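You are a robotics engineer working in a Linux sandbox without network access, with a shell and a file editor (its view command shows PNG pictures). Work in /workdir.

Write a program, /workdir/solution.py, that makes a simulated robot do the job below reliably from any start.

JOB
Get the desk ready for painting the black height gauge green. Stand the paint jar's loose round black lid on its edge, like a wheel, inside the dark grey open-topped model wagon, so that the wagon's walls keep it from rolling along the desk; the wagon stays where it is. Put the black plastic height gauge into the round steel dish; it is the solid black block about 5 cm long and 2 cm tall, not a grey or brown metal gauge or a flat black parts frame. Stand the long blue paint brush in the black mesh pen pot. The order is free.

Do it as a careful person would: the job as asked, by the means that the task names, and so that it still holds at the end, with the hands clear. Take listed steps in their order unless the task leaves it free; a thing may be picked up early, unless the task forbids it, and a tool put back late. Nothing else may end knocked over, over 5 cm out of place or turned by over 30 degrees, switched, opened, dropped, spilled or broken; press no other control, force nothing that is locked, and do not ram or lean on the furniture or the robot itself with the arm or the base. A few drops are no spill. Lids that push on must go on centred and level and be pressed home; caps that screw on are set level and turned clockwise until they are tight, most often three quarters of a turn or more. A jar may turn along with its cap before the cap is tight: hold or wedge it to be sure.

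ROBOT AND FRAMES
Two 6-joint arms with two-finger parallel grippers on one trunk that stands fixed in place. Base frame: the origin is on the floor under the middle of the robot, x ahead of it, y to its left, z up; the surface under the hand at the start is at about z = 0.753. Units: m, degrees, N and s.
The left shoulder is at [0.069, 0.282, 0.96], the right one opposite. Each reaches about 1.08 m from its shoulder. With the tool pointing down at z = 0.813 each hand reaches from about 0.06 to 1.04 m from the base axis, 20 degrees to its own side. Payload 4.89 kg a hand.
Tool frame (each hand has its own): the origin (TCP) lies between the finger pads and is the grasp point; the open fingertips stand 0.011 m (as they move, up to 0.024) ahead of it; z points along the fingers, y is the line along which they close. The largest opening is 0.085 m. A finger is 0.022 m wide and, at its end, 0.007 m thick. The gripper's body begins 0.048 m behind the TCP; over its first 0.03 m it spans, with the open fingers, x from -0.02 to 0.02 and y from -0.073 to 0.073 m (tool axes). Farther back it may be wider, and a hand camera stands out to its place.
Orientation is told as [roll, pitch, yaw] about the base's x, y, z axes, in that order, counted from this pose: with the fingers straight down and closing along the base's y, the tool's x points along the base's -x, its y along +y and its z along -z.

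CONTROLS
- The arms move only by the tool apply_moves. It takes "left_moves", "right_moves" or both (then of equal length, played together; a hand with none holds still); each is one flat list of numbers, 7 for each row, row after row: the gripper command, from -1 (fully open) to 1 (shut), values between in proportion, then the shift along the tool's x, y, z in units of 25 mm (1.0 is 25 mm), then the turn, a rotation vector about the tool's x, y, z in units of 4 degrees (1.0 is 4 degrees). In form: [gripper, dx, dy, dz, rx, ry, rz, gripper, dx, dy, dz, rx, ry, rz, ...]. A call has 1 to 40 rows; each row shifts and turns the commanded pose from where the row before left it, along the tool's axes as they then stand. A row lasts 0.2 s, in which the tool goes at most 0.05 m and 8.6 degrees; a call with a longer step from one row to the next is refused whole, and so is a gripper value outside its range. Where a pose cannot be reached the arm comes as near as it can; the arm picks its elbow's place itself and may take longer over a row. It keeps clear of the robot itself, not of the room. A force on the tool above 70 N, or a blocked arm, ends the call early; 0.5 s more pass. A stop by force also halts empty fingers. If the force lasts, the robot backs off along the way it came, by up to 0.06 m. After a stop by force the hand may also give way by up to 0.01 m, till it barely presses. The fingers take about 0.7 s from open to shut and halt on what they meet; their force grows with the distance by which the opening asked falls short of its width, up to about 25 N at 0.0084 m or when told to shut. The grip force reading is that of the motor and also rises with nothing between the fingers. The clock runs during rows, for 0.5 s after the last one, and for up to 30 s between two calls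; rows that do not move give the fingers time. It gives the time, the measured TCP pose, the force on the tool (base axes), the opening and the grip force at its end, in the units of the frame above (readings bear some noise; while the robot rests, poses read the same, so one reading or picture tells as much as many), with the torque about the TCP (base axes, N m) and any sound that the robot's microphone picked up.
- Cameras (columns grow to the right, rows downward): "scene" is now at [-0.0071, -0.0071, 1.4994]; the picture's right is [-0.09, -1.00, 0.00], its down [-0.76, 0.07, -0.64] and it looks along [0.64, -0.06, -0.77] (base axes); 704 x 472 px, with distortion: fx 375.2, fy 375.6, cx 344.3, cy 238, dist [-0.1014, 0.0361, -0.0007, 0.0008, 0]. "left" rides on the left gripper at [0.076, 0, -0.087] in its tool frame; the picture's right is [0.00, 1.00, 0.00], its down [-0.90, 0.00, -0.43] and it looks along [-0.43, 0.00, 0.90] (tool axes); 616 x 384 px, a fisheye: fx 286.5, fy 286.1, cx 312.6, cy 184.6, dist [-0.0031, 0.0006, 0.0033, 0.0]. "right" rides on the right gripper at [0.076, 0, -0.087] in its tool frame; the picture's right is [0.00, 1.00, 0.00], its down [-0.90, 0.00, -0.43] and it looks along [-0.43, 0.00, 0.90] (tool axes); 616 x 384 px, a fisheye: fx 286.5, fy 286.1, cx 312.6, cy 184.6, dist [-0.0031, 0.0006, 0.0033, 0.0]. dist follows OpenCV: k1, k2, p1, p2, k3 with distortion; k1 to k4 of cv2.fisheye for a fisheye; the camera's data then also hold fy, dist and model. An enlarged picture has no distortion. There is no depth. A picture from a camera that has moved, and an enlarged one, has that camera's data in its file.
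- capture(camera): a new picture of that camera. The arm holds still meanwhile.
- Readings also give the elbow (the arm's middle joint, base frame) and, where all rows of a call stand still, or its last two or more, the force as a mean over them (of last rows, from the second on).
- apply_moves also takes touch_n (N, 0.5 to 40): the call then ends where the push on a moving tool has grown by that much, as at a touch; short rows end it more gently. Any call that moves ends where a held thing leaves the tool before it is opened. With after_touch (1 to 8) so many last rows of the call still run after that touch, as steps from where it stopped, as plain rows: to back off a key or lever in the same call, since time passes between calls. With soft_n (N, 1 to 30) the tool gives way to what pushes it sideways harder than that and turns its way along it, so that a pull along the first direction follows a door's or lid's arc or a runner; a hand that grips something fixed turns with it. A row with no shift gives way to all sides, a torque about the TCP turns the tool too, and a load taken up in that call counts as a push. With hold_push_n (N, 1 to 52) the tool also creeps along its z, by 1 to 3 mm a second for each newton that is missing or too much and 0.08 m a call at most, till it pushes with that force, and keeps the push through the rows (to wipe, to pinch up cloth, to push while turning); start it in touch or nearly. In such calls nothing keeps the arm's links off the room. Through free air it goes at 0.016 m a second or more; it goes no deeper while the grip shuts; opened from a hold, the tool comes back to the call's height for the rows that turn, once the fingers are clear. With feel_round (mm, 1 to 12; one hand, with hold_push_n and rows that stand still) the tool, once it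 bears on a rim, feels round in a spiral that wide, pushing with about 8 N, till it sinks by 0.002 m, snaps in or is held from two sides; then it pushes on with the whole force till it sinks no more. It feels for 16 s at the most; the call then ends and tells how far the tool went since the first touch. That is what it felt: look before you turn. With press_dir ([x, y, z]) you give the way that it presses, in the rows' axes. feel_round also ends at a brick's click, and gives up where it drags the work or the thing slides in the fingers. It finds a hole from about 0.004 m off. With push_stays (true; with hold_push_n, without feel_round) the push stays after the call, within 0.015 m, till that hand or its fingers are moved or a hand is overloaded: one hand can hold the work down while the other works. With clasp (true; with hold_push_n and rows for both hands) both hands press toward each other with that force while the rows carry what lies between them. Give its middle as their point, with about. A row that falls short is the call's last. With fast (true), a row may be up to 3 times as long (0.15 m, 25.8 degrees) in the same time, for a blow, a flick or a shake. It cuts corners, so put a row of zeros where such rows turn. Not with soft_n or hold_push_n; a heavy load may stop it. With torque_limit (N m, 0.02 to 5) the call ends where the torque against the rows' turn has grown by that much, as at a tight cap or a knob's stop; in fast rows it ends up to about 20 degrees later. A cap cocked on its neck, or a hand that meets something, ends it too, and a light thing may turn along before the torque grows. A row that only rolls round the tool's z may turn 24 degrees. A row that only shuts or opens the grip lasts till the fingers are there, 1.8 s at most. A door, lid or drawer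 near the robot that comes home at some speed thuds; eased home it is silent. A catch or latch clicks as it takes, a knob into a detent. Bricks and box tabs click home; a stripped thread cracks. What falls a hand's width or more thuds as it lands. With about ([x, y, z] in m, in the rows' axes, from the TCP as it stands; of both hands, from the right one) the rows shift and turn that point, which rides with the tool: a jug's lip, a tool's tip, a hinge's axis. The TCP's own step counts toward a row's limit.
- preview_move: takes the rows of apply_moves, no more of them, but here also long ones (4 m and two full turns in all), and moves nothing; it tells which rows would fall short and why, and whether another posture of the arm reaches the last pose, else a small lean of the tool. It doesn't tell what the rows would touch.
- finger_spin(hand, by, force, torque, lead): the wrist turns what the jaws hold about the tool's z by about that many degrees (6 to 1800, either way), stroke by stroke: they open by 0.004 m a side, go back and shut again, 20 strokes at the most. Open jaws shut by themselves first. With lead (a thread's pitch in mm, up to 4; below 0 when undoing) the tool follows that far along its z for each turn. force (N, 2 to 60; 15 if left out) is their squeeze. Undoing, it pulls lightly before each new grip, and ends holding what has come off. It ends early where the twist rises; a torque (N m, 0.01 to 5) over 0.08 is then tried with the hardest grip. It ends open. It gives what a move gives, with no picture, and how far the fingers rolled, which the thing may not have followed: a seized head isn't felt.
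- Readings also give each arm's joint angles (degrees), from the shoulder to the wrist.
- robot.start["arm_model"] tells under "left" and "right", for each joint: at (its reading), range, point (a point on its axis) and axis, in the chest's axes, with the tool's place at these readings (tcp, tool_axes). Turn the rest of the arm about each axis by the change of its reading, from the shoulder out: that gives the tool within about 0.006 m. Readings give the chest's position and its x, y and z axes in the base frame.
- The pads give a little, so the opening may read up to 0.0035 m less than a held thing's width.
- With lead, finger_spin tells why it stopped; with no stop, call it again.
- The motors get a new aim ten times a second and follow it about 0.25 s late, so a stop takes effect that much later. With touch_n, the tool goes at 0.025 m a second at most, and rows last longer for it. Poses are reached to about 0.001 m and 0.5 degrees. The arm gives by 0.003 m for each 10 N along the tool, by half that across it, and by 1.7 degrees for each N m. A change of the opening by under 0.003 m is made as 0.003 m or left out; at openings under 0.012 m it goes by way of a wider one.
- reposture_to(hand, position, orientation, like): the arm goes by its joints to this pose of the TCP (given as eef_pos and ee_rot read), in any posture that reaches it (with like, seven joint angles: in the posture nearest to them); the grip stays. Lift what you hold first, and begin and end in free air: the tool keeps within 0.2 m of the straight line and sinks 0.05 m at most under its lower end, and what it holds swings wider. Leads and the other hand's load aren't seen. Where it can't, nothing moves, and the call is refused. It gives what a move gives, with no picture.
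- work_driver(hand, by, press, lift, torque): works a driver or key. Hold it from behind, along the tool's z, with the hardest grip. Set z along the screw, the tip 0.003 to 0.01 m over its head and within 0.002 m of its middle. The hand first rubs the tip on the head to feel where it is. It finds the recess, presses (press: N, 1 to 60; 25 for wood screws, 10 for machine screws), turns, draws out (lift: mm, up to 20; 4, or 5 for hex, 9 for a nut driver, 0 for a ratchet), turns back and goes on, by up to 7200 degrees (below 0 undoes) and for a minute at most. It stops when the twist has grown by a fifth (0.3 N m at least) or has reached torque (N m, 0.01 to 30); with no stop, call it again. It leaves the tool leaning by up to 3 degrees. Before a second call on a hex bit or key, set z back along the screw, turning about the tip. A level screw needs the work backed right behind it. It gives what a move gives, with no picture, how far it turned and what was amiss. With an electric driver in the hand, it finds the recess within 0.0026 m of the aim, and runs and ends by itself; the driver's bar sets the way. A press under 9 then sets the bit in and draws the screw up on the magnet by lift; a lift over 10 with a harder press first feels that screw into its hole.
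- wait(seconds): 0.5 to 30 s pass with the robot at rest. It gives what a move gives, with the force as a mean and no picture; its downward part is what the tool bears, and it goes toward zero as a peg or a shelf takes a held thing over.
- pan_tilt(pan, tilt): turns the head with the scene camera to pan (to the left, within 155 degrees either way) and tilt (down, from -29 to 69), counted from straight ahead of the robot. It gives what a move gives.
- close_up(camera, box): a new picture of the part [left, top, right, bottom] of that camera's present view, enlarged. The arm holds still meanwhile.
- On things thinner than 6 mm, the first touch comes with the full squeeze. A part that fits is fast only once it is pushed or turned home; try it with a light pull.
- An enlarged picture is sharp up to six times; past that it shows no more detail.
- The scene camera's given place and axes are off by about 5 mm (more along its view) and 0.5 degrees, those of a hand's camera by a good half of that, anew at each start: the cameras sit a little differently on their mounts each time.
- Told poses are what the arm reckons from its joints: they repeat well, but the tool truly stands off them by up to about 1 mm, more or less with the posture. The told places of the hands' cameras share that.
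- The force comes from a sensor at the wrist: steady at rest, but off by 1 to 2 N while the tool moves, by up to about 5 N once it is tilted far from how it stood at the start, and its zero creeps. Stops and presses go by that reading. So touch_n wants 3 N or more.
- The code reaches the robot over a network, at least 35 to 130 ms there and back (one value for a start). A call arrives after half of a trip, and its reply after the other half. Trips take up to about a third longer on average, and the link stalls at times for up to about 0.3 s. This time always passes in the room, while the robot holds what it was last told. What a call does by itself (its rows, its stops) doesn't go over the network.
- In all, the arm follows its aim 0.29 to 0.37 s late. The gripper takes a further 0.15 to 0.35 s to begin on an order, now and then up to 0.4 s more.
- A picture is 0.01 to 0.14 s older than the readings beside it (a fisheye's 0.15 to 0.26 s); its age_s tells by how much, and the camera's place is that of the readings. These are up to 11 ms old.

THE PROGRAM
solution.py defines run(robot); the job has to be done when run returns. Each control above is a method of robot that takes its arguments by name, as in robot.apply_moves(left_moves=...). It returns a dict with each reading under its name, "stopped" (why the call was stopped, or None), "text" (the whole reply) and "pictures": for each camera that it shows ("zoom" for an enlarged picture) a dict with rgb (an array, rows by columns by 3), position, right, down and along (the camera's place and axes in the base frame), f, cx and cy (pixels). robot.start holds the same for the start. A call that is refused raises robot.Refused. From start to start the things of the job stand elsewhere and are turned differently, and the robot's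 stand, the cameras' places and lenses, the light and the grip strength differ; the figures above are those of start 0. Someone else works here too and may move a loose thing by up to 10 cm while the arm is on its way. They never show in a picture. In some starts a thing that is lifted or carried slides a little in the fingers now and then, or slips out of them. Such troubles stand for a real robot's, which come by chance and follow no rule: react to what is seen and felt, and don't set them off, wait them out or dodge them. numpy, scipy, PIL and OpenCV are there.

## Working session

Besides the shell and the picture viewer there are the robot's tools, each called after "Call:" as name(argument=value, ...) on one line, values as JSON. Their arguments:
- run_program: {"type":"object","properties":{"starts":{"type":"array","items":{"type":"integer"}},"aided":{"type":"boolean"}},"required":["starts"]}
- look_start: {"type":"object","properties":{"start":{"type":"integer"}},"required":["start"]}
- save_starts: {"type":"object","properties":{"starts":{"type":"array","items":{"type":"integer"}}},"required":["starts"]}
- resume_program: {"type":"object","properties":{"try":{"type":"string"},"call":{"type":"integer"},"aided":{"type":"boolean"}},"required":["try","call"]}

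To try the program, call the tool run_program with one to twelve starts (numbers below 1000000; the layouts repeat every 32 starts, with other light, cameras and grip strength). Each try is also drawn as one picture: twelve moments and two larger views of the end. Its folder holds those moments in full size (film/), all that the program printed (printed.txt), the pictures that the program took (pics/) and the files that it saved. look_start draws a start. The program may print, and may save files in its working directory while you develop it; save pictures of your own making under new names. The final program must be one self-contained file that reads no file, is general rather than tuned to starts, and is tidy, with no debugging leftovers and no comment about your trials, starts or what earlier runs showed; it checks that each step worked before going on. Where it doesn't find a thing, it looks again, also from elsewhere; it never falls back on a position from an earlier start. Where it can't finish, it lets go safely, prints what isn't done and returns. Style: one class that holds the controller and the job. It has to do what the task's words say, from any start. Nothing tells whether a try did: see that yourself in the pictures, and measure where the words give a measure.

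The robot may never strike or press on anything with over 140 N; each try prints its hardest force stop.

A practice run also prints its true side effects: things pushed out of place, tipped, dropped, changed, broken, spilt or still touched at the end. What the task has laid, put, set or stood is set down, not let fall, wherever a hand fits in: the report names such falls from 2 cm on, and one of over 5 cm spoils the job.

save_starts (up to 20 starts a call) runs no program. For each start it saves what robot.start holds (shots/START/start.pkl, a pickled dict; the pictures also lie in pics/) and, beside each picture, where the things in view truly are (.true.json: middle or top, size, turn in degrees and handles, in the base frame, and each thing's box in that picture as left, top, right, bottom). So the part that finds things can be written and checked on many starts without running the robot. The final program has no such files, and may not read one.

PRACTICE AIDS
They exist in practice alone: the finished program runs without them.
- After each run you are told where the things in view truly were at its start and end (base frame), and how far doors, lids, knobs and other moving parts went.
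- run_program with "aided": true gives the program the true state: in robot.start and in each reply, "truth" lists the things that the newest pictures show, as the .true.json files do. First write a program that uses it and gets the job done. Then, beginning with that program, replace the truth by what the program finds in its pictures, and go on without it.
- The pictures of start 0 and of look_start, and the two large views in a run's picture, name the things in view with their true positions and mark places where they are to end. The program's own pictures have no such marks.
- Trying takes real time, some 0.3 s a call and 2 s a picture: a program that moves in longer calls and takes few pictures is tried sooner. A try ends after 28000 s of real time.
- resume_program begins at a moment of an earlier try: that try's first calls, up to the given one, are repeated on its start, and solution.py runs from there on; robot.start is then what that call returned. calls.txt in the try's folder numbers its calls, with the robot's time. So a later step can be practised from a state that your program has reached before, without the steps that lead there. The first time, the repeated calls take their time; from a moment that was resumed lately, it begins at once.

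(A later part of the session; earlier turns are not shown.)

```bash
cd /workdir && ls && cat build.sh && wc -l src/*.py && cat src/a_head.py src/b_motion.py
```

```text
__pycache__
build.sh
dev
pics
runs
shots
solution.py
src
src_007
start0
view
#!/bin/bash
cd /workdir; cat src/*.py $1 > solution.py; python3 -m py_compile solution.py && wc solution.py
  167 src/a_head.py
  290 src/b_motion.py
   73 src/c_calib.py
  191 src/d_find.py
  168 src/e_look.py
  325 src/f_job.py
 1214 total
"""Gets the desk ready for painting: lid into the wagon, gauge into the dish, brush into the pot.

The head camera surveys the desk and the hand cameras measure each thing just before it is
touched. Lengths are in metres and angles in radians, in the base frame unless noted.
A pose is a pair of the TCP's place and the matrix whose columns are the tool's axes.
A thing's place is its x, y and yaw. A ball is its x, y, z and radius.
"""
import itertools
from collections import namedtuple

import cv2
import numpy as np
from scipy import ndimage, optimize
from scipy.spatial.transform import Rotation

HANDS = ("left", "right")
SIDE = {"left": 1.0, "right": -1.0}
OTHER = {"left": "right", "right": "left"}
UP = np.array([0.0, 0.0, 1.0])
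FINGERS_DOWN = np.diag([-1.0, 1.0, -1.0])
WIDEST, FINGER_WIDTH = 0.085, 0.022
HAND_CAMERA = np.array([0.076, 0.0, -0.087])

DESK = 0.750
MAT = DESK + 0.003
CLUTTER = DESK + 0.060
WORK_MIDDLE, WORK_REACH = np.array([0.62, 0.0, DESK]), np.array([0.33, 0.64])

LID_RADIUS, LID_THICKNESS = 0.016, 0.011
WAGON_LENGTH, WAGON_WIDTH, WAGON_FLOOR, WAGON_TOP = 0.084, 0.030, DESK + 0.015, DESK + 0.029
GAUGE_LENGTH, GAUGE_WIDTH, GAUGE_HEIGHT = 0.037, 0.014, 0.020
DISH_RADIUS, DISH_FLOOR_RADIUS, DISH_FLOOR, DISH_TOP = 0.0745, 0.062, DESK + 0.014, DESK + 0.042
POT_RADIUS, POT_FLOOR, POT_TOP = 0.039, DESK + 0.007, DESK + 0.098
JAR_TOP = DESK + 0.040
BRUSH_LENGTH, BRUSH_HANDLE, BRUSH_RADIUS = 0.225, 0.166, 0.0045

# A thing shows its feature at height z and looks the same after a turn by its period (0: any turn).
# It stands on its floor, within its length, width and height. A match that scores under least is
# not that thing. The wheel is the lid when it stands on its edge.
Kind = namedtuple("Kind", "feature z period floor length width height least")
KINDS = {"wagon": Kind("solid", DESK + 0.020, np.pi, DESK, 0.104, 0.038, WAGON_TOP - DESK, 0.7),
         "pot": Kind("solid", POT_FLOOR, 0, DESK, 0.082, 0.082, POT_TOP - DESK, 0.55),
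         "dish": Kind(None, DISH_FLOOR, 0, DESK, 0.152, 0.152, DISH_TOP - DESK, 0.7),
         "jar": Kind("green", JAR_TOP - 0.006, 0, DESK, 0.036, 0.036, JAR_TOP - DESK, 0.64),
         "lid": Kind("grey", DESK + LID_THICKNESS, 0, DESK, 0.034, 0.034, LID_THICKNESS, 0.72),
         "wheel": Kind("grey", DESK + LID_RADIUS, np.pi, DESK, 0.034, 0.014, 2 * LID_RADIUS, 0.7),
         "brush": Kind("blue", DESK + BRUSH_RADIUS, 2 * np.pi, DESK, BRUSH_LENGTH, 0.01, 0.01, 0.6),
         "gauge": Kind("solid", MAT + 0.01, np.pi, MAT, 0.048, 0.022, GAUGE_HEIGHT, 0.65)}
SMALL = ("lid", "wheel", "gauge")
HOMES = {"lid": "wagon", "gauge": "dish", "brush": "pot"}
ATTEMPTS = 6

# The brush's slope and the height of its handle's end: carried level, over the pot and standing in it.
BRUSH_STAGES = (0.0, POT_TOP + 0.022), (1.33, POT_TOP + 0.022), (1.33, POT_FLOOR)

# The openings between which the fingers hold each thing properly.
GRIPS = {"lid": (0.027, 0.036), "wheel": (0.006, 0.016), "gauge": (0.006, 0.026), "brush": (0.002, 0.014)}

# What a hand holds: balls that cover it, in the tool's frame, and the pose in which it would rest on z = 0.
Load = namedtuple("Load", "name balls height axes")


def ramp(values, low, high):
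    """0 at low, 1 at high and level beyond them."""
    return np.clip((values - low) / (high - low), 0, 1)


def turn(vector):
    """The rotation matrix of a rotation vector."""
    return cv2.Rodrigues(np.asarray(vector, float))[0]


def turn_between(first, second):
    """The rotation vector that takes the first axes to the second, in the first axes."""
    return Rotation.from_matrix(first.T @ second).as_rotvec()


def wrap(angle, period=2 * np.pi):
    return (angle + period / 2) % period - period / 2


def heading(yaw):
    return np.array([np.cos(yaw), np.sin(yaw), 0.0])


def at(place, z):
    return np.array([place[0], place[1], z])


def apart(first, second):
    """The distance between two places on the desk."""
    return float(np.hypot(first[0] - second[0], first[1] - second[1]))


def shifted(pose, shift):
    return pose[0] + shift, pose[1]


def alike(first, second, distance, angle):
    """Whether two poses differ by no more than that."""
    return np.linalg.norm(first[0] - second[0]) < distance and np.linalg.norm(turn_between(first[1], second[1])) < angle


def tool_axes(yaw, lean=(0.0, 0.0, 0.0)):
    """The fingers down, turned by yaw and then tilted by the level rotation vector lean."""
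    return turn(lean) @ turn(yaw * UP) @ FINGERS_DOWN


def yaw_and_lean(axes):
    hinge = np.cross(-UP, axes[:, 2])
    sine = np.linalg.norm(hinge)
    lean = hinge * np.arctan2(sine, -axes[2, 2]) / max(sine, 1e-9)
    upright = turn(-lean) @ axes @ FINGERS_DOWN
    return np.arctan2(upright[1, 0], upright[0, 0]), lean


def fingertip(opening):
    """How far the fingertips stand ahead of the TCP; they swing forward as they shut."""
    return 0.0572 * np.sqrt(1 - (opening / 0.1143 - 0.094) ** 2) - 0.0327


def touching(point, axes, opening):
    """The pose in which the fingertips, at that opening, just touch a level surface at a point."""
    return point - fingertip(opening) * axes[:, 2] + FINGER_WIDTH / 2 * abs(axes[2, 0]) * UP, axes


def project(view, points):
    """The pixels of points in a picture without distortion."""
    local = (np.asarray(points) - view["position"]) @ view["axes"]
    return view["f"] * local[..., :2] / np.maximum(local[..., 2:], 1e-3) + view["centre"]


def cast(view, pixels, z):
    """The points at height z that these pixels show."""
    flat = (np.asarray(pixels, float) - view["centre"]) / view["f"]
    rays = np.concatenate([flat, np.ones_like(flat[..., :1])], -1) @ view["axes"].T
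    return view["position"] + rays * (z - view["position"][2]) / rays[..., 2:]


def reframed(view, origin, axes=np.eye(3)):
    """The same view, told in the frame with that origin and those axes."""
    return {**view, "position": (view["position"] - origin) @ axes, "axes": axes.T @ view["axes"]}


def circle(centre, radius, count=48):
    angles = np.arange(count) * 2 * np.pi / count
    return np.asarray(centre) + radius * np.stack([np.cos(angles), np.sin(angles), 0 * angles], 1)


def hoop(centre, radius, thickness):
    """Balls in a level circle."""
    return np.column_stack([circle(centre, radius, 64), np.full(64, thickness)])


def lattice(centre, reach, step, z):
    """Evenly spaced points at height z, within reach of a centre along x and y."""
    spans = [middle + step * np.arange(-int(span / step), int(span / step) + 1)
             for middle, span in zip(centre, np.broadcast_to(reach, 2))]
    return np.stack(np.meshgrid(*spans, [z]), -1).reshape(-1, 3)


def beads(first, last, radius):
    """Balls in a row that cover a rod."""
    count = 1 + int(np.ceil(np.linalg.norm(np.subtract(last, first)) / max(radius, 0.008)))
    return np.column_stack([np.linspace(first, last, count), np.full(count, radius)])


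class DeskJob:
    """The controller of the two arms and the three cameras, and the job that they do."""

    def __init__(self, robot):
        self.robot = robot
        self.state = robot.start
        self.opening = {hand: WIDEST for hand in HANDS}
        self.load = {hand: None for hand in HANDS}
        self.mount_error = {camera: np.zeros(6) for camera in HANDS + ("scene",)}
        self.head_view = robot.start["pictures"]["scene"]
        self.places = {}
        self.covers = {}
        self.front = WORK_MIDDLE[0] - WORK_REACH[0]
        self.doubts = {name: [] for name in KINDS}
        self.stowed = set()
        self.tiles = {}

    # ---------------------------------------------------------------- the arms' geometry

    def pose(self, hand):
        angles = Rotation.from_euler("xyz", self.state[hand + "_ee_rot"], degrees=True)
        return np.array(self.state[hand + "_eef_pos"]), angles.as_matrix() @ FINGERS_DOWN

    def joints(self, hand):
        return np.radians(self.state[hand + "_joint angles"])

    def chain(self, hand, joints):
        """The tool's pose at these joint angles, and a point and the axis of each joint."""
        model = self.robot.start["arm_model"][hand]
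        axes = np.array(self.robot.start["chest axes"]).T
        shift = np.array(self.robot.start["chest position"])
        points, hinges = [], []
        for point, axis, angle in zip(model["point"], model["axis"], joints - np.radians(model["at"])):
            points.append(axes @ point + shift)
            hinges.append(axes @ axis)
            swing = turn(hinges[-1] * angle)
            axes, shift = swing @ axes, swing @ (shift - points[-1]) + points[-1]
        pose = axes @ model["tcp"] + shift, axes @ np.array(model["tool_axes"]).T
        return pose, np.array(points), np.array(hinges)

    def follow(self, hand, joints, pose):
        """The joint angles next to the given ones that reach a pose, or None."""
        limits = np.radians(self.robot.start["arm_model"][hand]["range"])
        moving = limits[:, 1] > limits[:, 0]
        solved = joints.copy()
        for _ in range(10):
            (place, axes), points, hinges = self.chain(hand, solved)
            error = np.concatenate([pose[0] - place, 0.3 * axes @ turn_between(axes, pose[1])])
            if np.linalg.norm(error) < 1e-3:
                room = np.minimum(solved - limits[:, 0], limits[:, 1] - solved)[moving]
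                smooth = np.abs(solved - joints).max() < 0.6
                return solved if smooth and room.min() > 0.05 and abs(np.sin(solved[5])) > 0.25 else None
            jacobian = np.vstack([np.cross(hinges, place - points).T, 0.3 * hinges.T])
            solved += jacobian.T @ np.linalg.solve(jacobian @ jacobian.T + 1e-5 * np.eye(6), error)
        return None

    @staticmethod
    def hand_balls(pose, opening, load=None):
        """Balls (x, y, z, radius) that cover the fingers with their load, and the rest of the hand."""
        tip, half = fingertip(opening), opening / 2
        knuckle = np.array([0, half + 0.026, tip - 0.051, 0.015])
        corner = np.array([0, 0.056 + 0.07 * opening, -0.064 - 0.28 * opening, 0.015])
        finger = np.array([[x, half + 0.0035, tip - back, 0.0045] for x in (-0.007, 0.007) for back in (0.0045, 0.018)]
                          + [[0, half + 0.011, tip - 0.03, 0.012], knuckle, (knuckle + corner) / 2, corner])
        fingers = np.vstack([finger, finger * [1, -1, 1, 1]] + ([load.balls] if load else []))
        body = np.array([[0, 0, -0.078, 0.034], [0, 0, -0.11, 0.04], [0, 0, -0.15, 0.042], [0, 0, -0.19, 0.046],
                         [0, 0, -0.245, 0.064], [0.05, 0, -0.125, 0.025], [0.08, 0, -0.102, 0.028]])
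        return [np.column_stack([pose[0] + part[:, :3] @ pose[1].T, part[:, 3]]) for part in (fingers, body)]

    def arm_balls(self, hand, joints):
        """Balls that cover the forearm and the wrist."""
        (place, axes), points, _ = self.chain(hand, joints)
        elbow, first, second, third = points[3], points[4], points[5], place - 0.242 * axes[:, 2]
        forearm = [[*(elbow + share * (first - elbow)), 0.058] for share in np.linspace(0, 0.85, 7)]
        return np.array(forearm + [[*first, 0.064], [*(first + second) / 2, 0.05], [*second, 0.064],
                                   [*(second + third) / 2, 0.05]])

    def whole_arm(self, hand, loaded=True):
        parts = self.hand_balls(self.pose(hand), self.state[hand + "_opening"], self.load[hand] if loaded else None)
        return np.vstack(parts + [self.arm_balls(hand, self.joints(hand))])

    def posts(self, ignore=()):
        """Upright cylinders (x, y, top, radius) that cover the things found so far."""
        posts = [post for name, cover in self.covers.items() if name not in ignore for post in cover]
        return np.array(posts).reshape(-1, 4)

    @staticmethod
    def gap(fingers, body, posts, others=None):
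        """The least clearance of these balls; the body also keeps above the desk's low clutter."""
        balls = np.vstack([fingers, body])
        gaps = [(body[:, 2] - body[:, 3]).min() - CLUTTER + 0.01]
        if len(posts):
            beside = np.linalg.norm(balls[:, None, :2] - posts[:, :2], axis=2) - posts[:, 3]
            above = balls[:, None, 2] - posts[:, 2]
            gaps.append((np.hypot(np.maximum(beside, 0), np.maximum(above, 0)) - balls[:, 3:]).min())
        if others is not None:
            between = np.linalg.norm(balls[:, None, :3] - others[:, :3], axis=2)
            gaps.append((between - balls[:, 3:] - others[:, 3]).min())
        return min(gaps)

    # ---------------------------------------------------------------- paths

    @staticmethod
    def path(start, goal, step, long_way=False, about=np.zeros(3)):
        """Poses, one a row, that ease from start to goal; the tool point about goes straight."""
        (yaw, lean), (last_yaw, last_lean) = yaw_and_lean(start[1]), yaw_and_lean(goal[1])
        twist = wrap(last_yaw - yaw)
        if long_way:
            twist -= np.copysign(2 * np.pi, twist)
        first, last = start[0] + start[1] @ about, goal[0] + goal[1] @ about
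        angle = np.hypot(twist, 1.15 * np.linalg.norm(last_lean - lean))
        length = np.linalg.norm(last - first) + angle * np.linalg.norm(about)
        count = int(np.ceil(max(length / step, angle / np.radians(7.0), 1e-6)))
        count += count > 1 and step > 0.004
        speeds = np.ones(count)
        if step > 0.004:
            speeds[[0, -1]] = 0.5
        poses = []
        for share in np.cumsum(speeds) / speeds.sum():
            axes = tool_axes(yaw + share * twist, lean + share * (last_lean - lean))
            poses.append((first + share * (last - first) - axes @ about, axes))
        return poses

    def trace(self, hand, joints, poses):
        """The joint angles along these poses, or None where the arm cannot follow."""
        track = []
        for pose in poses:
            joints = self.follow(hand, joints, pose)
            if joints is None:
                return None
            track.append(joints)
        return track

    def route(self, hand, waypoints, step, start=None, about=np.zeros(3)):
        """Poses and joint angles through the waypoints, turning the way that the wrist allows."""
        pose, joints = start or (self.pose(hand), self.joints(hand))
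        poses, track = [], []
        for waypoint in waypoints:
            for long_way in (False, True):
                leg = self.path(pose, waypoint, step, long_way, about)
                angles = self.trace(hand, joints, leg)
                if angles is not None:
                    break
            else:
                return None
            poses, track, pose, joints = poses + leg, track + angles, waypoint, angles[-1]
        return poses, track

    def route_gaps(self, hand, route, opening, load, ignore=()):
        """The clearance at each pose of a route, from the things and from the other arm."""
        posts, others = self.posts(ignore), self.whole_arm(OTHER[hand])
        gaps = []
        for pose, joints in zip(*route):
            fingers, body = self.hand_balls(pose, opening, load)
            gaps.append(self.gap(fingers, np.vstack([body, self.arm_balls(hand, joints)]), posts, others))
        return np.array(gaps)

    def clear_route(self, hand, goal, ignore=(), about=np.zeros(3)):
        """The lowest route to a pose that keeps clear of everything, or None."""
        place, axes = start = self.pose(hand)
        step = 0.025 if self.load[hand] else 0.045
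        here = self.route_gaps(hand, ([start], [self.joints(hand)]), self.opening[hand], self.load[hand], ignore)[0]
        first, last = (place + axes @ about)[2], (goal[0] + goal[1] @ about)[2]
        options = [[goal]] + [[shifted(start, (z - first) * UP), shifted(goal, (z - last) * UP), goal]
                              for z in max(first, last) + np.array([0.0, 0.015, 0.03, 0.06, 0.1, 0.15, 0.22])]
        for waypoints in options:
            route = self.route(hand, waypoints, step, about=about)
            if route is not None:
                gaps = self.route_gaps(hand, route, self.opening[hand], self.load[hand], ignore)
                clear = gaps[-1] > 0.003 and gaps.min() > min(0.015, here - 0.002, gaps[-1] - 0.002)
                if clear and self.reaches(hand, route[0]):
                    return route
        return None

    def reaches(self, hand, poses):
        """Whether the robot itself says that the arm can follow these poses."""
        poses = poses[::-1][::int(np.ceil(len(poses) / 40))][::-1]
        return f"{hand} hand would fall short" not in self.robot.preview_move(**{hand + "_moves": self.rows(hand, poses)})

    # ---------------------------------------------------------------- moving

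    def command(self, hand):
        return float(np.clip(1 - 2 * self.opening[hand] / WIDEST, -1, 1))

    def rows(self, hand, poses):
        rows, (place, axes) = [], self.pose(hand)
        for next_place, next_axes in poses:
            shift = axes.T @ (next_place - place) / 0.025
            rows += [self.command(hand), *shift.tolist(), *(np.degrees(turn_between(axes, next_axes)) / 4).tolist()]
            place, axes = next_place, next_axes
        return rows

    def play(self, hand, poses, **options):
        """Runs the poses and returns why the robot stopped early, or None."""
        self.tiles.clear()
        for first in range(0, max(len(poses) - 1, 1), 39):
            self.state = self.robot.apply_moves(**{hand + "_moves": self.rows(hand, poses[first:first + 40])}, **options)
            if self.state["stopped"]:
                return self.state["stopped"]
        return None

    def drive(self, hand, poses, **options):
        """Runs the poses to their end, lets the arm settle and checks that it arrived."""
        stopped = self.play(hand, poses + poses[-1:] * 2, **options)
        if stopped:
            raise RuntimeError(f"the {hand} hand stopped: {stopped}")
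        if not alike(self.pose(hand), poses[-1], 0.006, 0.05):
            raise RuntimeError(f"the {hand} hand fell short of its pose")

    def move(self, hand, goal, step=0.012, **options):
        self.drive(hand, self.path(self.pose(hand), goal, step), **options)

    def travel(self, hand, *goals, ignore=(), about=np.zeros(3)):
        """Goes by a clear route to the first of these poses that has one."""
        for goal in goals:
            route = self.clear_route(hand, goal, ignore, about)
            if route is not None:
                self.drive(hand, route[0])
                return goal
        raise RuntimeError(f"the {hand} hand has no clear way")

    def feel(self, hand, goal, slack, step=0.001):
        """Goes slowly toward a pose until it touches something, and tells how far short it stopped.
        A touch more than slack short of the pose counts only if it comes twice at the same place."""
        short = np.inf
        while True:
            stopped = self.play(hand, self.path(self.pose(hand), goal, step), touch_n=3.0)
            before, short = short, np.linalg.norm(self.pose(hand)[0] - goal[0])
            if not stopped or short < slack or before - short < 0.002:
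                return short

    def grip(self, hand, opening):
        """Drives the fingers to an opening and returns the one that they reached."""
        if opening != self.opening[hand]:
            self.opening[hand] = opening
            self.play(hand, [self.pose(hand)])
        return self.state[hand + "_opening"]

    def park(self, hand):
        """Raises a hand out of the head camera's view and out of the other hand's way."""
        goal = np.array([0.42, 0.40 * SIDE[hand], 1.2]), FINGERS_DOWN
        if np.linalg.norm(self.pose(hand)[0] - goal[0]) > 0.02:
            self.travel(hand, goal)

    # ---------------------------------------------------------------- cameras

    def placed(self, picture, error):
        """A picture's camera, moved by the error of its mount (a shift and a turn in its own axes)."""
        axes = np.column_stack([picture["right"], picture["down"], picture["along"]])
        return {"position": picture["position"] + axes @ error[:3], "axes": axes @ turn(error[3:]),
                "f": picture["f"], "centre": np.array([picture["cx"], picture["cy"]]), "rgb": picture["rgb"]}

    def live_pixels(self, camera, points):
        """Where points lie in a camera's present, distorted view, and the size of that view."""
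        lens = self.robot.start["pictures"][camera]
        if camera == "scene":
            view = self.placed(self.head_view, np.zeros(6))
            local = (points - view["position"]) @ view["axes"]
        else:
            place, axes = self.pose(camera)
            local = ((points - place) @ axes - HAND_CAMERA) @ np.array([[0, -0.903, -0.43], [1, 0, 0], [0, -0.43, 0.903]])
        off_axis = np.maximum(np.linalg.norm(local[:, :2], axis=1, keepdims=True), 1e-9)
        angle = np.minimum(np.arctan2(off_axis, local[:, 2:]), 1.0)
        radius = angle if lens.get("model") == "fisheye" else np.tan(angle)
        radius = radius * (1 + lens["dist"][0] * radius ** 2 + lens["dist"][1] * radius ** 4)
        return lens["f"] * radius * local[:, :2] / off_axis + [lens["cx"], lens["cy"]], lens["rgb"].shape[1::-1]

    def picture(self, camera, points):
        """An enlarged picture, as the robot gives it, of the part of the view that holds these points."""
        pixels, size = self.live_pixels(camera, np.asarray(points))
        low = np.clip(pixels.min(0), 0, np.array(size) - 40)
        high = np.clip(pixels.max(0), low + 40, size)
        box = [int(value) for value in (*low, *high)]
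        return self.robot.close_up(camera=camera, box=box)["pictures"]["zoom"]

    def view(self, camera, points):
        """An enlarged view of these points, with its maps of features."""
        view = self.placed(self.picture(camera, points), self.mount_error[camera])
        arms = np.vstack([self.whole_arm(hand, loaded=False) for hand in HANDS])
        return self.masked({**view, "maps": self.features(view, np.mean(points, 0))}, arms)

    def aim_head(self, point):
        """Turns the head to a point unless that is near the middle of its view already."""
        ray = point - self.head_view["position"]
        if ray @ self.head_view["along"] < np.cos(0.12) * np.linalg.norm(ray):
            pan, tilt = np.degrees([np.arctan2(ray[1], ray[0]), np.arctan2(-ray[2], np.hypot(*ray[:2]))])
            self.robot.pan_tilt(pan=float(pan), tilt=float(min(tilt, 68)))
            self.state = self.robot.wait(seconds=0.5)
            self.head_view = self.robot.capture(camera="scene")["pictures"]["scene"]
```

```bash
cd /workdir && cat src/c_calib.py src/d_find.py
```

```text
    @staticmethod
    def overhead(view, centre, reach, z, scale):
        """A view as seen from straight above on the plane z: the picture, what of it is valid,
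        and the place of its first pixel. Its columns run along x and its rows along y."""
        size = np.ceil(2 * np.broadcast_to(reach, 2) / scale).astype(int)
        origin = at(np.asarray(centre)[:2] - (size - 1) * scale / 2, z)
        plane = np.column_stack([[scale, 0, 0], [0, scale, 0], origin - view["position"]])
        lens = np.array([[view["f"], 0, view["centre"][0]], [0, view["f"], view["centre"][1]], [0, 0, 1]])
        mapping, flags = lens @ view["axes"].T @ plane, cv2.INTER_LINEAR | cv2.WARP_INVERSE_MAP
        shrink = view["f"] * scale / np.linalg.norm(at(centre, z) - view["position"])
        rgb = cv2.GaussianBlur(view["rgb"].astype(np.float32), (0, 0), max(0.4 * shrink, 0.5))
        picture = cv2.warpPerspective(rgb, mapping, tuple(size), flags=flags, borderMode=cv2.BORDER_REPLICATE)
        valid = cv2.warpPerspective(np.ones(rgb.shape[:2], np.float32), mapping, tuple(size), flags=flags) > 0.99
        return picture, valid, origin

    def matches(self, first, second, spot):
        """Pixels at which two views show the same bits of the mat round a spot."""
        scale, half, search = 0.0005, 20, 44
        grains = []
        for view in (first, second):
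            picture, valid, origin = self.overhead(view, spot, 0.11, MAT, scale)
            grey = np.log(picture.mean(2) + 10)
            grain = cv2.GaussianBlur(grey, (0, 0), 1.2) - cv2.GaussianBlur(grey, (0, 0), 5)
            grains.append((np.clip(grain, -0.06, 0.06), valid))
        (grain, valid), (other, other_valid) = grains
        pairs, wide = [], half + search
        for row, column in itertools.product(range(wide, len(grain) - wide, 26), repeat=2):
            patch = np.s_[row - half:row + half + 1, column - half:column + half + 1]
            if not (valid[patch].all() and other_valid[patch].all()):
                continue
            around = other[row - wide:row + wide + 1, column - wide:column + wide + 1]
            score = cv2.matchTemplate(around, grain[patch], cv2.TM_CCOEFF_NORMED)
            _, best, _, (x, y) = cv2.minMaxLoc(score)
            if best > 0.6 and 0 < x < 2 * search and 0 < y < 2 * search:
                fine = [(c - a) / (2 * (2 * b - a - c) + 1e-9) for a, b, c in (score[y, x - 1:x + 2], score[y - 1:y + 2, x])]
                pairs.append([[column, row, 0], [column + x - search + fine[0], row + y - search + fine[1], 0]])
        points = origin + scale * np.array(pairs).reshape(-1, 2, 3)
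        return project(first, points[:, 0]), project(second, points[:, 1])

    def solve_mounts(self, shots, spot):
        """Sets the errors of the cameras' mounts so that all their pictures of the mat agree."""
        cameras = list(self.mount_error)
        spread = np.array([[0.003] * 3 + [0.005] * 3] * 2 + [[0.005] * 3 + [0.009] * 3])
        told = [self.placed(picture, np.zeros(6)) for _, picture in shots]
        pairs = [(a, b, *self.matches(told[a], told[b], spot)) for a, b in itertools.combinations(range(len(told)), 2)]
        pairs = [pair for pair in pairs if len(pair[2]) >= 8]

        def gaps(errors):
            errors = errors.reshape(3, 6) * spread
            views = [self.placed(picture, errors[cameras.index(camera)]) for camera, picture in shots]
            return np.vstack([cast(views[a], here, MAT) - cast(views[b], there, MAT) for a, b, here, there in pairs])

        errors = np.zeros(18)
        for tolerance in (0.008, 0.003, 0.001):
            weights = 60 / np.hypot(1, np.linalg.norm(gaps(errors), axis=1, keepdims=True) / tolerance)
            errors = optimize.least_squares(lambda trial: np.append(gaps(trial)[:, :2] * weights, trial / 3), errors).x
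        self.mount_error = dict(zip(cameras, errors.reshape(3, 6) * spread))

    def calibrate(self):
        """Shows the barest part of the mat to all three cameras, to learn how they sit on their mounts."""
        view, step = self.tile(WORK_MIDDLE, 0.28), 0.005
        grid = lattice(WORK_MIDDLE, 0.3, step, MAT)
        bare = (self.sample(view, "warm", grid) < 0.12) & (self.sample(view, "solid", grid) < 0.5)
        room = step * ndimage.distance_transform_edt(np.pad(bare.reshape(int(np.sqrt(len(grid))), -1), 1))[1:-1, 1:-1].ravel()
        spot = grid[np.argmax(np.minimum(room, 0.07) - 0.1 * np.abs(grid - WORK_MIDDLE).sum(1))]
        shots = [("scene", self.picture("scene", circle(spot, 0.12)))]
        for hand in HANDS:
            for yaw, height in ((-1.2, 0.12), (0.0, 0.2), (1.2, 0.12)):
                self.travel(hand, *[(spot + (height + more) * UP, tool_axes(yaw)) for more in (0, 0.05)])
                shots.append((hand, self.picture(hand, circle(spot, 0.09))))
            self.park(hand)
        self.solve_mounts(shots, spot)

    # ---------------------------------------------------------------- finding things

    @staticmethod
    def masked(view, balls):
        """A view whose maps are blank where these balls are in the way."""
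        offsets, radii = balls[:, :3] - view["position"], balls[:, 3] + 0.002
        height, width = view["rgb"].shape[:2]
        pixels = np.stack(np.meshgrid(np.arange(2, width, 4), np.arange(2, height, 4)), -1)
        rays = np.dstack([(pixels - view["centre"]) / view["f"], np.ones(pixels.shape[:2])]) @ view["axes"].T
        rays /= np.linalg.norm(rays, axis=2, keepdims=True)
        tangent = (offsets ** 2).sum(1) - radii ** 2
        outside = tangent > 0.02 ** 2
        covered = (rays @ offsets[outside].T > np.sqrt(tangent[outside])).any(2).astype(np.uint8)
        covered = cv2.resize(cv2.dilate(covered, np.ones((3, 3))), (width, height), interpolation=cv2.INTER_NEAREST)
        covered[[0, -1]] = covered[:, [0, -1]] = 1
        return {**view, "maps": {name: np.where(covered, np.nan, values) for name, values in view["maps"].items()}}

    @staticmethod
    def features(view, spot):
        """Maps of how black, grey, solid, blue, green, warm and light each pixel is, for things near a spot."""
        pixel = (spot - view["position"]) @ view["axes"][:, 2] / view["f"]

        def disc(diameter):
            return cv2.getStructuringElement(cv2.MORPH_ELLIPSE, (2 * int(diameter / pixel / 2) + 1,) * 2)

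        rgb = cv2.GaussianBlur(view["rgb"].astype(np.float32), (0, 0), max(0.0003 / pixel, 0.6))
        red, green, blue = rgb.transpose(2, 0, 1)
        light = np.log(rgb.mean(2) + 15)
        coarse = ndimage.median_filter(cv2.resize(red, None, fx=pixel / 0.004, fy=pixel / 0.004, interpolation=cv2.INTER_AREA), 5)
        ground = np.minimum(ndimage.grey_closing(coarse, 27), ndimage.percentile_filter(coarse, 75, 35, mode="mirror"))
        shade = red / (cv2.resize(ground, red.shape[::-1]) + 1)
        warm = (red - blue) / (red + blue + 10)
        greenness = ramp((green - np.maximum(red, blue)) / (green + 15), 0.12, 0.27)
        neutral = ramp(warm, 0.3, 0.18) * (1 - greenness)
        black = ramp(shade, 0.75, 0.48) * neutral
        sharp = ramp(cv2.morphologyEx(light, cv2.MORPH_BLACKHAT, disc(0.005)), 0.2, 0.45)
        solid = cv2.morphologyEx(np.maximum(ramp(shade, 0.6, 0.38), sharp) * neutral, cv2.MORPH_CLOSE, disc(0.009))
        slim = ramp(cv2.morphologyEx(-warm, cv2.MORPH_TOPHAT, disc(0.016)), 0.08, 0.25) * ramp(warm, 0.03, -0.12)
        patch = ndimage.grey_closing(cv2.medianBlur(warm, 5), int(0.045 / pixel)) - warm
        grey = np.maximum(black, ramp(patch, 0.08, 0.17) * neutral * ramp(shade, 1.25, 1.0))
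        return {"black": black, "grey": grey, "solid": solid, "blue": slim * (1 - greenness), "green": greenness,
                "warm": warm, "light": light}

    @staticmethod
    def sample(view, feature, points):
        """A feature at points in space; not a number where they are out of sight."""
        values = view["maps"][feature]
        pixels = (project(view, points) + 0.5).astype(np.int32)
        return values[np.clip(pixels[..., 1], 0, len(values) - 1), np.clip(pixels[..., 0], 0, values.shape[1] - 1)]

    @staticmethod
    def average(values):
        """The mean over the last axis, marked down where less than two thirds are in sight."""
        return np.nansum(values, -1) / np.maximum(np.isfinite(values).sum(-1), values.shape[-1] * 2 / 3)

    @staticmethod
    def spread(places, points, shifted=True):
        """Points given in a thing's own axes, for each of its places (x, y, yaw)."""
        x, y, yaw = places.T[:, :, None].astype(np.float32) * np.array([shifted, shifted, 1])[:, None, None]
        along, across, up = np.asarray(points, np.float32).T
        return np.stack([x + np.cos(yaw) * along - np.sin(yaw) * across,
                         y + np.sin(yaw) * along + np.cos(yaw) * across, up + 0 * x], -1)

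    @staticmethod
    def outline(length, width=None):
        """Points round a rectangle, or round a circle of that diameter, and their outward normals."""
        if width is None:
            normals = circle(np.zeros(3), 1.0, 32)
            return normals * length / 2, normals
        sides = [[(t * length, s * width / 2, 0), (0, s, 0)] for s in (-1, 1) for t in np.linspace(-0.43, 0.43, 10)]
        ends = [[(s * length / 2, t * width, 0), (s, 0, 0)] for s in (-1, 1) for t in np.linspace(-0.33, 0.33, 5)]
        return np.array(sides + ends).transpose(1, 0, 2)

    def block_score(self, view, feature, places, outline, foot, top, blur):
        """How well an upright block with that outline is filled with a feature and stands free of it."""
        edge, normals = self.spread(places, outline[0]), self.spread(places, outline[1], False)
        edge[..., 2] = np.where(((view["position"] - edge) * normals).sum(-1) > 0, foot, top)
        core = self.sample(view, feature, self.spread(places, outline[0][::2] * 0.45 + (foot + top) / 2 * UP))
        inside, outside, farther = (self.sample(view, feature, edge + normals * d) for d in (-blur, blur, 0.008))
        return self.average(0.6 * (inside - outside) - 0.8 * farther) + 0.4 * self.average(core)

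    def contrast(self, view, points, others):
        """How much these points differ from the others in light and colour."""
        light, warm = (np.abs(self.sample(view, feature, points) - self.sample(view, feature, others))
                       for feature in ("light", "warm"))
        return self.average(np.minimum(light / 0.4 + warm / 0.2, 1))

    def lid_score(self, view, places, blur):
        return self.block_score(view, "grey", places, self.outline(2 * LID_RADIUS), DESK + LID_THICKNESS, DESK + LID_THICKNESS, blur)

    def rims(self, view, places, blur):
        """The lid on its edge shows the upper halves of both its rims, with a smooth band between them."""
        spokes = circle(np.zeros(3), 1.0, 28)[1:14, [0, 2, 1]]
        tangents = self.spread(places, np.cross(spokes, [0, 1, 0]), False)

        def rim(side):
            arc = self.spread(places, LID_RADIUS * spokes + [0, side * LID_THICKNESS / 2, DESK + LID_RADIUS])
            across = np.cross(tangents, arc - view["position"])
            across *= min(blur, 0.0025) / np.linalg.norm(across, axis=-1, keepdims=True)
            return self.contrast(view, arc + across, arc - across)
        return np.minimum(rim(-1), rim(1)) - 0.8 * rim(0)

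    def wheel_score(self, view, places, blur):
        block = self.block_score(view, "grey", places, self.outline(2 * LID_RADIUS - 0.004, LID_THICKNESS), DESK + 0.006, DESK + 0.026, max(blur, 0.003))
        return 0.5 * block + 0.6 * self.rims(view, places, blur)

    def gauge_score(self, view, places, blur):
        """The gauge is black, unlike the metal ones, and a block by itself, unlike the heaps of parts."""
        outline = self.outline(GAUGE_LENGTH, GAUGE_WIDTH)
        block = self.block_score(view, "solid", places, outline, MAT + 0.002, MAT + 0.017, max(blur, 0.003))
        black = self.sample(view, "black", self.spread(places, lattice((0, 0), (0.015, 0.006), 0.003, MAT + 0.01)))
        around = self.sample(view, "solid", self.spread(places, circle((MAT + 0.006) * UP, 0.042, 40) * [1, 0.8, 1]))
        return 0.7 * block + 0.3 * self.average(black) - 0.8 * self.average(around)

    def jar_score(self, view, places, blur):
        return self.block_score(view, "green", places, self.outline(0.024), JAR_TOP - 0.015, JAR_TOP, max(blur, 0.003))

    def wagon_score(self, view, places, blur):
        body = self.outline(WAGON_LENGTH + 0.002, WAGON_WIDTH + 0.002)
        score = self.block_score(view, "solid", places, body, DESK + 0.008, WAGON_TOP, max(blur, 0.004))
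        edge, normals = self.outline(WAGON_LENGTH - 0.002, WAGON_WIDTH - 0.002)
        walls, inside = (self.sample(view, "light", self.spread(places, edge + normals * d + WAGON_TOP * UP))
                         for d in (0.0007, -max(blur, 0.0007)))
        return 0.6 * score + 0.4 * self.average(np.clip((walls - inside) / 0.6, -1, 1))

    def ring(self, view, feature, places, radius, z):
        return self.sample(view, feature, self.spread(places, circle(z * UP, radius, 40)))

    def pot_score(self, view, places, blur):
        rim, outside, inside = (self.ring(view, "black", places, POT_RADIUS + d, POT_TOP) for d in (0, 0.003 + blur, -0.003 - blur))
        floor, beside = (self.ring(view, "black", places, share * POT_RADIUS, POT_FLOOR) for share in (0.6, 1.3))
        return 0.7 * self.average(rim - (outside + inside) / 2) + 0.5 * self.average(floor - beside)

    def dish_score(self, view, places, blur):
        def line(radius, z):
            lights = [self.ring(view, "light", places, radius + d * max(blur, 0.001), z) for d in (-1, 0, 1)]
            return self.average(np.minimum(np.ptp(lights, axis=0) / 0.25, 1))
        outside, inside = (self.ring(view, "warm", places, DISH_RADIUS + d * (blur + 0.001), DISH_TOP) for d in (1, -1))
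        steel = self.average(np.clip((outside - inside) / 0.08, -1, 1))
        return 0.6 * steel + 0.3 * line(DISH_RADIUS, DISH_TOP) + 0.3 * line(DISH_FLOOR_RADIUS, DISH_FLOOR) - 0.3 * line(0.045, DISH_FLOOR)

    def brush_score(self, view, places, blur):
        """The handle is a blue line of a known length that thickens toward the ferrule."""
        def points(along, across):
            return self.spread(places, [(length - BRUSH_LENGTH / 2, side, DESK + BRUSH_RADIUS)
                                        for length in along for side in across])

        def blue(along, across):
            return self.average(self.sample(view, "blue", points(along, across)))

        def rod(along):
            return self.contrast(view, points(along, (0, 0)), points(along, (-0.008, 0.008)))
        handle = np.linspace(0.005, BRUSH_HANDLE - 0.005, 16)
        thin, thick, near = handle[:6], handle[-6:], (-0.001, 0, 0.001)
        line = blue(handle, [0]) - blue(handle, (-0.009, 0.009))
        taper = blue(thick, (-0.003, 0.003)) - blue(thin, (-0.0035, 0.0035))
        ends = sum(blue(end - way * blur * np.array([1, 3]), near) - blue(end + way * blur * np.array([1, 3]), near)
                   for end, way in ((0, -1), (BRUSH_HANDLE, 1)))
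        beyond = np.linspace(0.006, 0.024, 3)
        return 0.5 * line + 0.15 * taper + 0.11 * ends + 0.2 * (rod(BRUSH_HANDLE + beyond) - rod(-beyond))

    def handle_score(self, view, ends, ways):
        """How well the brush's blue handle runs from these ends in space along these ways, and no farther."""
        def blue(lengths):
            return self.average(self.sample(view, "blue", ends[..., None, :] + ways[..., None, :] * lengths[:, None]))
        near = np.array([0.001, 0.003, 0.005])
        return (0.7 * blue(np.linspace(0.004, BRUSH_HANDLE - 0.004, 24)) + 0.3 * (blue(near) - blue(-near))
                - 0.15 * blue(BRUSH_HANDLE + 0.002 + near))

    def search(self, view, name, centre, reach):
        """The best places (score, x, y, yaw) of a thing within reach of a centre, the best first."""
        feature, z, period, _, length = KINDS[name][:5]
        score, step = getattr(self, name + "_score"), 0.004
        grid = lattice(centre, reach, step, z)
        grid = grid[self.sample(view, feature, grid) > 0.4 if feature else ~(self.sample(view, "warm", grid) > 0.25)]
        yaws = np.arange(0, period, 2.5 * step / length) if period else np.zeros(1)
        places = np.column_stack([np.repeat(grid[:, :2], len(yaws), 0), np.tile(yaws, len(grid))])
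        scores = np.concatenate([[]] + [score(view, places[i:i + 5000], step) for i in range(0, len(places), 5000)])
        offsets = np.array(list(itertools.product(range(-2, 3), range(-2, 3), range(-2, 3) if period else [0])))
        found = []
        while len(found) < 6 and len(scores):
            place = places[scores.argmax()]
            rest = np.linalg.norm(places[:, :2] - place[:2], axis=1) > 0.015
            places, scores = places[rest], scores[rest]
            for fine in (0.002, 0.002, 0.001, 0.001, 0.0004):
                trials = place + offsets * fine * [1, 1, 1.5 / length]
                values = score(view, trials, 1.6 * fine)
                place = trials[values >= values.max() - 0.005].mean(0)
            found.append((float(score(view, place[None], 0.002)[0]), *place))
        return sorted(found, reverse=True)
```

```bash
cd /workdir && cat src/e_look.py
```

```text
    # ---------------------------------------------------------------- looking

    def inside(self, home, place):
        """Whether a place lies on the floor of the dish or of the wagon."""
        if home not in self.places:
            return False
        if home == "dish":
            return apart(place, self.places["dish"]) < DISH_FLOOR_RADIUS
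        local = turn(-self.places["wagon"][2] * UP) @ (at(place, 0) - at(self.places["wagon"], 0))
        return abs(local[0]) < WAGON_LENGTH / 2 and abs(local[1]) < WAGON_WIDTH / 2

    def floor(self, name, place):
        """The height on which a thing stands at a place."""
        if name in SMALL and self.inside("dish", place):
            return DISH_FLOOR
        if name in SMALL and self.inside("wagon", place):
            return WAGON_FLOOR
        return KINDS[name].floor

    def note(self, name, place):
        """Remembers a thing's place, and upright cylinders that cover it."""
        kind = KINDS[name]
        middle = at(place, self.floor(name, place) + kind.height)
        half = heading(place[2]) * (kind.length - kind.width) / 2
        self.places[name], self.covers[name] = np.array(place), beads(middle - half, middle + half, kind.width / 2)
        if name == "dish":
            self.covers[name] = hoop(middle, DISH_RADIUS - 0.004, 0.007)

    def spot(self, view, name, centre, reach, doubts=()):
        """The best match (score, x, y, yaw) of a thing that is on the desk and no part of another, or None.
        A match loses some of its score for each doubted place that it is near to."""
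        if name in SMALL and "dish" in self.covers:
            wall = zip(np.linspace(DESK + 0.007, DISH_TOP - 0.005, 4), np.linspace(DISH_FLOOR_RADIUS + 0.003, DISH_RADIUS - 0.003, 4))
            view = self.masked(view, np.vstack([hoop(at(self.places["dish"], z), radius, 0.005) for z, radius in wall]))
        view = reframed(view, (self.floor(name, centre) - KINDS[name].floor) * UP)
        others = self.posts(ignore=(name, "brush"))
        matches = [(score - 0.1 * sum(apart(place, doubt) < 0.02 for doubt in doubts), *place)
                   for score, *place in self.search(view, name, centre, reach)
                   if place[0] > self.front - 0.005 and (np.linalg.norm(others[:, :2] - place[:2], axis=1) > others[:, 3]).all()]
        return max((match for match in matches if match[0] >= KINDS[name].least), default=None)

    def measure(self, camera, name, reach=0.025):
        """Looks for a thing round its last place and notes where it is; tells whether it was seen."""
        centre = at(self.places[name], KINDS[name].z)
        match = self.spot(self.view(camera, circle(centre, KINDS[name].length / 2 + reach + 0.015)), name, centre, reach)
        if match:
            self.note(name, match[1:])
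        return bool(match)

    def tile(self, centre, reach):
        """The head's view of a part of the desk, taken anew once an arm has moved."""
        key = (*centre, reach)
        if key not in self.tiles:
            self.tiles[key] = self.view("scene", lattice(centre, reach, reach, DESK))
        return self.tiles[key]

    def find_front(self):
        """Finds the desk's front edge, where the dark floor gives way to the lit wood."""
        view = self.tile(WORK_MIDDLE, 0.36)
        xs = np.arange(WORK_MIDDLE[0] - 0.36, WORK_MIDDLE[0] - 0.12, 0.002)
        grid = np.dstack(np.broadcast_arrays(xs, np.linspace(-0.2, 0.2, 40)[:, None], DESK))
        behind, before = (self.sample(view, "light", grid + [shift, 0, 0]) for shift in (0.006, -0.006))
        self.front = xs[np.median(np.nan_to_num(behind - before), axis=0).argmax()]

    def outward(self, name, centres):
        """These places in the order of their distance from where a thing was last."""
        return sorted(centres, key=lambda centre: apart(centre, self.places.get(name, WORK_MIDDLE + [0.1, -0.1, 0])))

    def scan(self, name):
        """Searches the desk with the head, part by part; tells whether the thing was seen."""
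        reach, step = (0.17, 0.25) if name in ("gauge", "wheel") else (0.3, 0.36)
        middle = WORK_MIDDLE + [step / 2 if reach < WORK_REACH[0] - 0.05 else 0, 0, 0]
        matches = []
        for centre in self.outward(name, lattice(middle, WORK_REACH - 0.05, step, DESK)):
            low = np.maximum(centre[:2] - reach, WORK_MIDDLE[:2] - WORK_REACH)
            high = np.minimum(centre[:2] + reach, WORK_MIDDLE[:2] + WORK_REACH)
            match = self.spot(self.tile(centre, reach), name, (low + high) / 2, (high - low) / 2, self.doubts[name])
            matches += [match] if match else []
            if match and match[0] > 0.85:
                break
        for match in sorted(matches, reverse=True):
            self.note(name, match[1:])
            if self.measure("scene", name):
                return True
        self.covers.pop(name, None)
        return False

    def look_down(self, place, height):
        """Brings the nearer hand over a place, with the other one out of its way, and returns it."""
        hand = "left" if place[1] > 0 else "right"
        self.park(OTHER[hand])
        self.travel(hand, *[(at(place, DESK + height + more) - [0.02, 0, 0], FINGERS_DOWN) for more in (0, 0.06, 0.12)])
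        return hand

    def sweep(self, name):
        """Searches the desk with the hand cameras; tells whether the thing was seen."""
        centres = [(self.front + x, y) for x in (0.11, 0.34) for y in np.linspace(-0.46, 0.46, 5)]
        for centre in self.outward(name, centres):
            hand = self.look_down(centre, 0.22)
            match = self.spot(self.view(hand, circle(at(centre, DESK), 0.24)), name, centre, 0.16, self.doubts[name])
            if match:
                self.note(name, match[1:])
                if self.measure(hand, name):
                    return True
        self.covers.pop(name, None)
        return False

    def survey(self):
        """Finds anew, with the head, all things that have a part in what is left to do or may be in the way."""
        settled = self.stowed | {HOMES[name] for name in self.stowed}
        names = [name for name in KINDS if name not in settled and name != "wheel"]
        for name in names + ["wheel"] * ("lid" in names):
            self.covers.pop(name, None)
        for name in names:
            self.scan(name)

    def need(self, *names):
        """The first of these that has been found or can be found from elsewhere."""
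        for look in (self.covers.__contains__, self.scan, self.sweep):
            for name in names:
                if look(name):
                    return name
        raise RuntimeError(f"the {names[0]} is not to be seen")

    def sees_lid_stowed(self, camera):
        wagon = self.places["wagon"]
        view = self.view(camera, circle(at(wagon, WAGON_TOP), WAGON_LENGTH * 0.7))
        spots = self.spread(wagon[None], lattice((0, 0), (WAGON_LENGTH / 2 - 0.014, 0.008), 0.001, 0))[0]
        places = np.vstack([spots * [1, 1, 0] + [0, 0, wagon[2] + yaw] for yaw in np.linspace(-0.3, 0.3, 7)])
        scores = self.rims(reframed(view, (WAGON_FLOOR - DESK) * UP), places, 0.0012)
        if scores.max() > 0.52:
            self.note("wheel", places[scores.argmax()])
        return scores.max() > 0.52

    def sees_gauge_stowed(self, camera):
        middle = at(self.places["dish"], DISH_FLOOR)
        match = self.spot(self.view(camera, circle(middle, DISH_RADIUS + 0.02)), "gauge", middle, DISH_FLOOR_RADIUS)
        if match and self.inside("dish", match[1:]):
            self.note("gauge", match[1:])
            return True
        return False

    def sees_brush_stowed(self, camera):
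        """The handle shows as a blue line from the pot's floor to its rim and beyond."""
        pot = self.places["pot"]
        view = self.view(camera, np.vstack([circle(at(pot, POT_FLOOR), 0.07), circle(at(pot, POT_TOP + 0.06), 0.11)]))
        ends = lattice(pot, POT_RADIUS, 0.003, POT_FLOOR - 0.003)
        ends = ends[np.linalg.norm(ends[:, :2] - pot[:2], axis=1) < POT_RADIUS, None]
        ways = circle(at(pot, POT_TOP), POT_RADIUS - 0.007, 120) - ends
        ways /= np.linalg.norm(ways, axis=2, keepdims=True)
        scores = self.handle_score(view, ends, ways)
        if scores.max() < 0.5:
            return False
        end, bearing = np.unravel_index(scores.argmax(), scores.shape)
        self.covers["brush"] = beads(ends[end, 0], ends[end, 0] + BRUSH_LENGTH * ways[end, bearing], 0.015) + [0, 0, 0.015, 0]
        return True

    def is_stowed(self, name):
        """Whether a thing is seen where it belongs, by the head or else by a hand from above."""
        if HOMES[name] not in self.places:
            return False
        sees = getattr(self, f"sees_{name}_stowed")
        if sees("scene"):
            return True
        seen = sees(self.look_down(self.places[HOMES[name]], 0.28 if name == "brush" else 0.1))
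        self.stand_back()
        return seen
```

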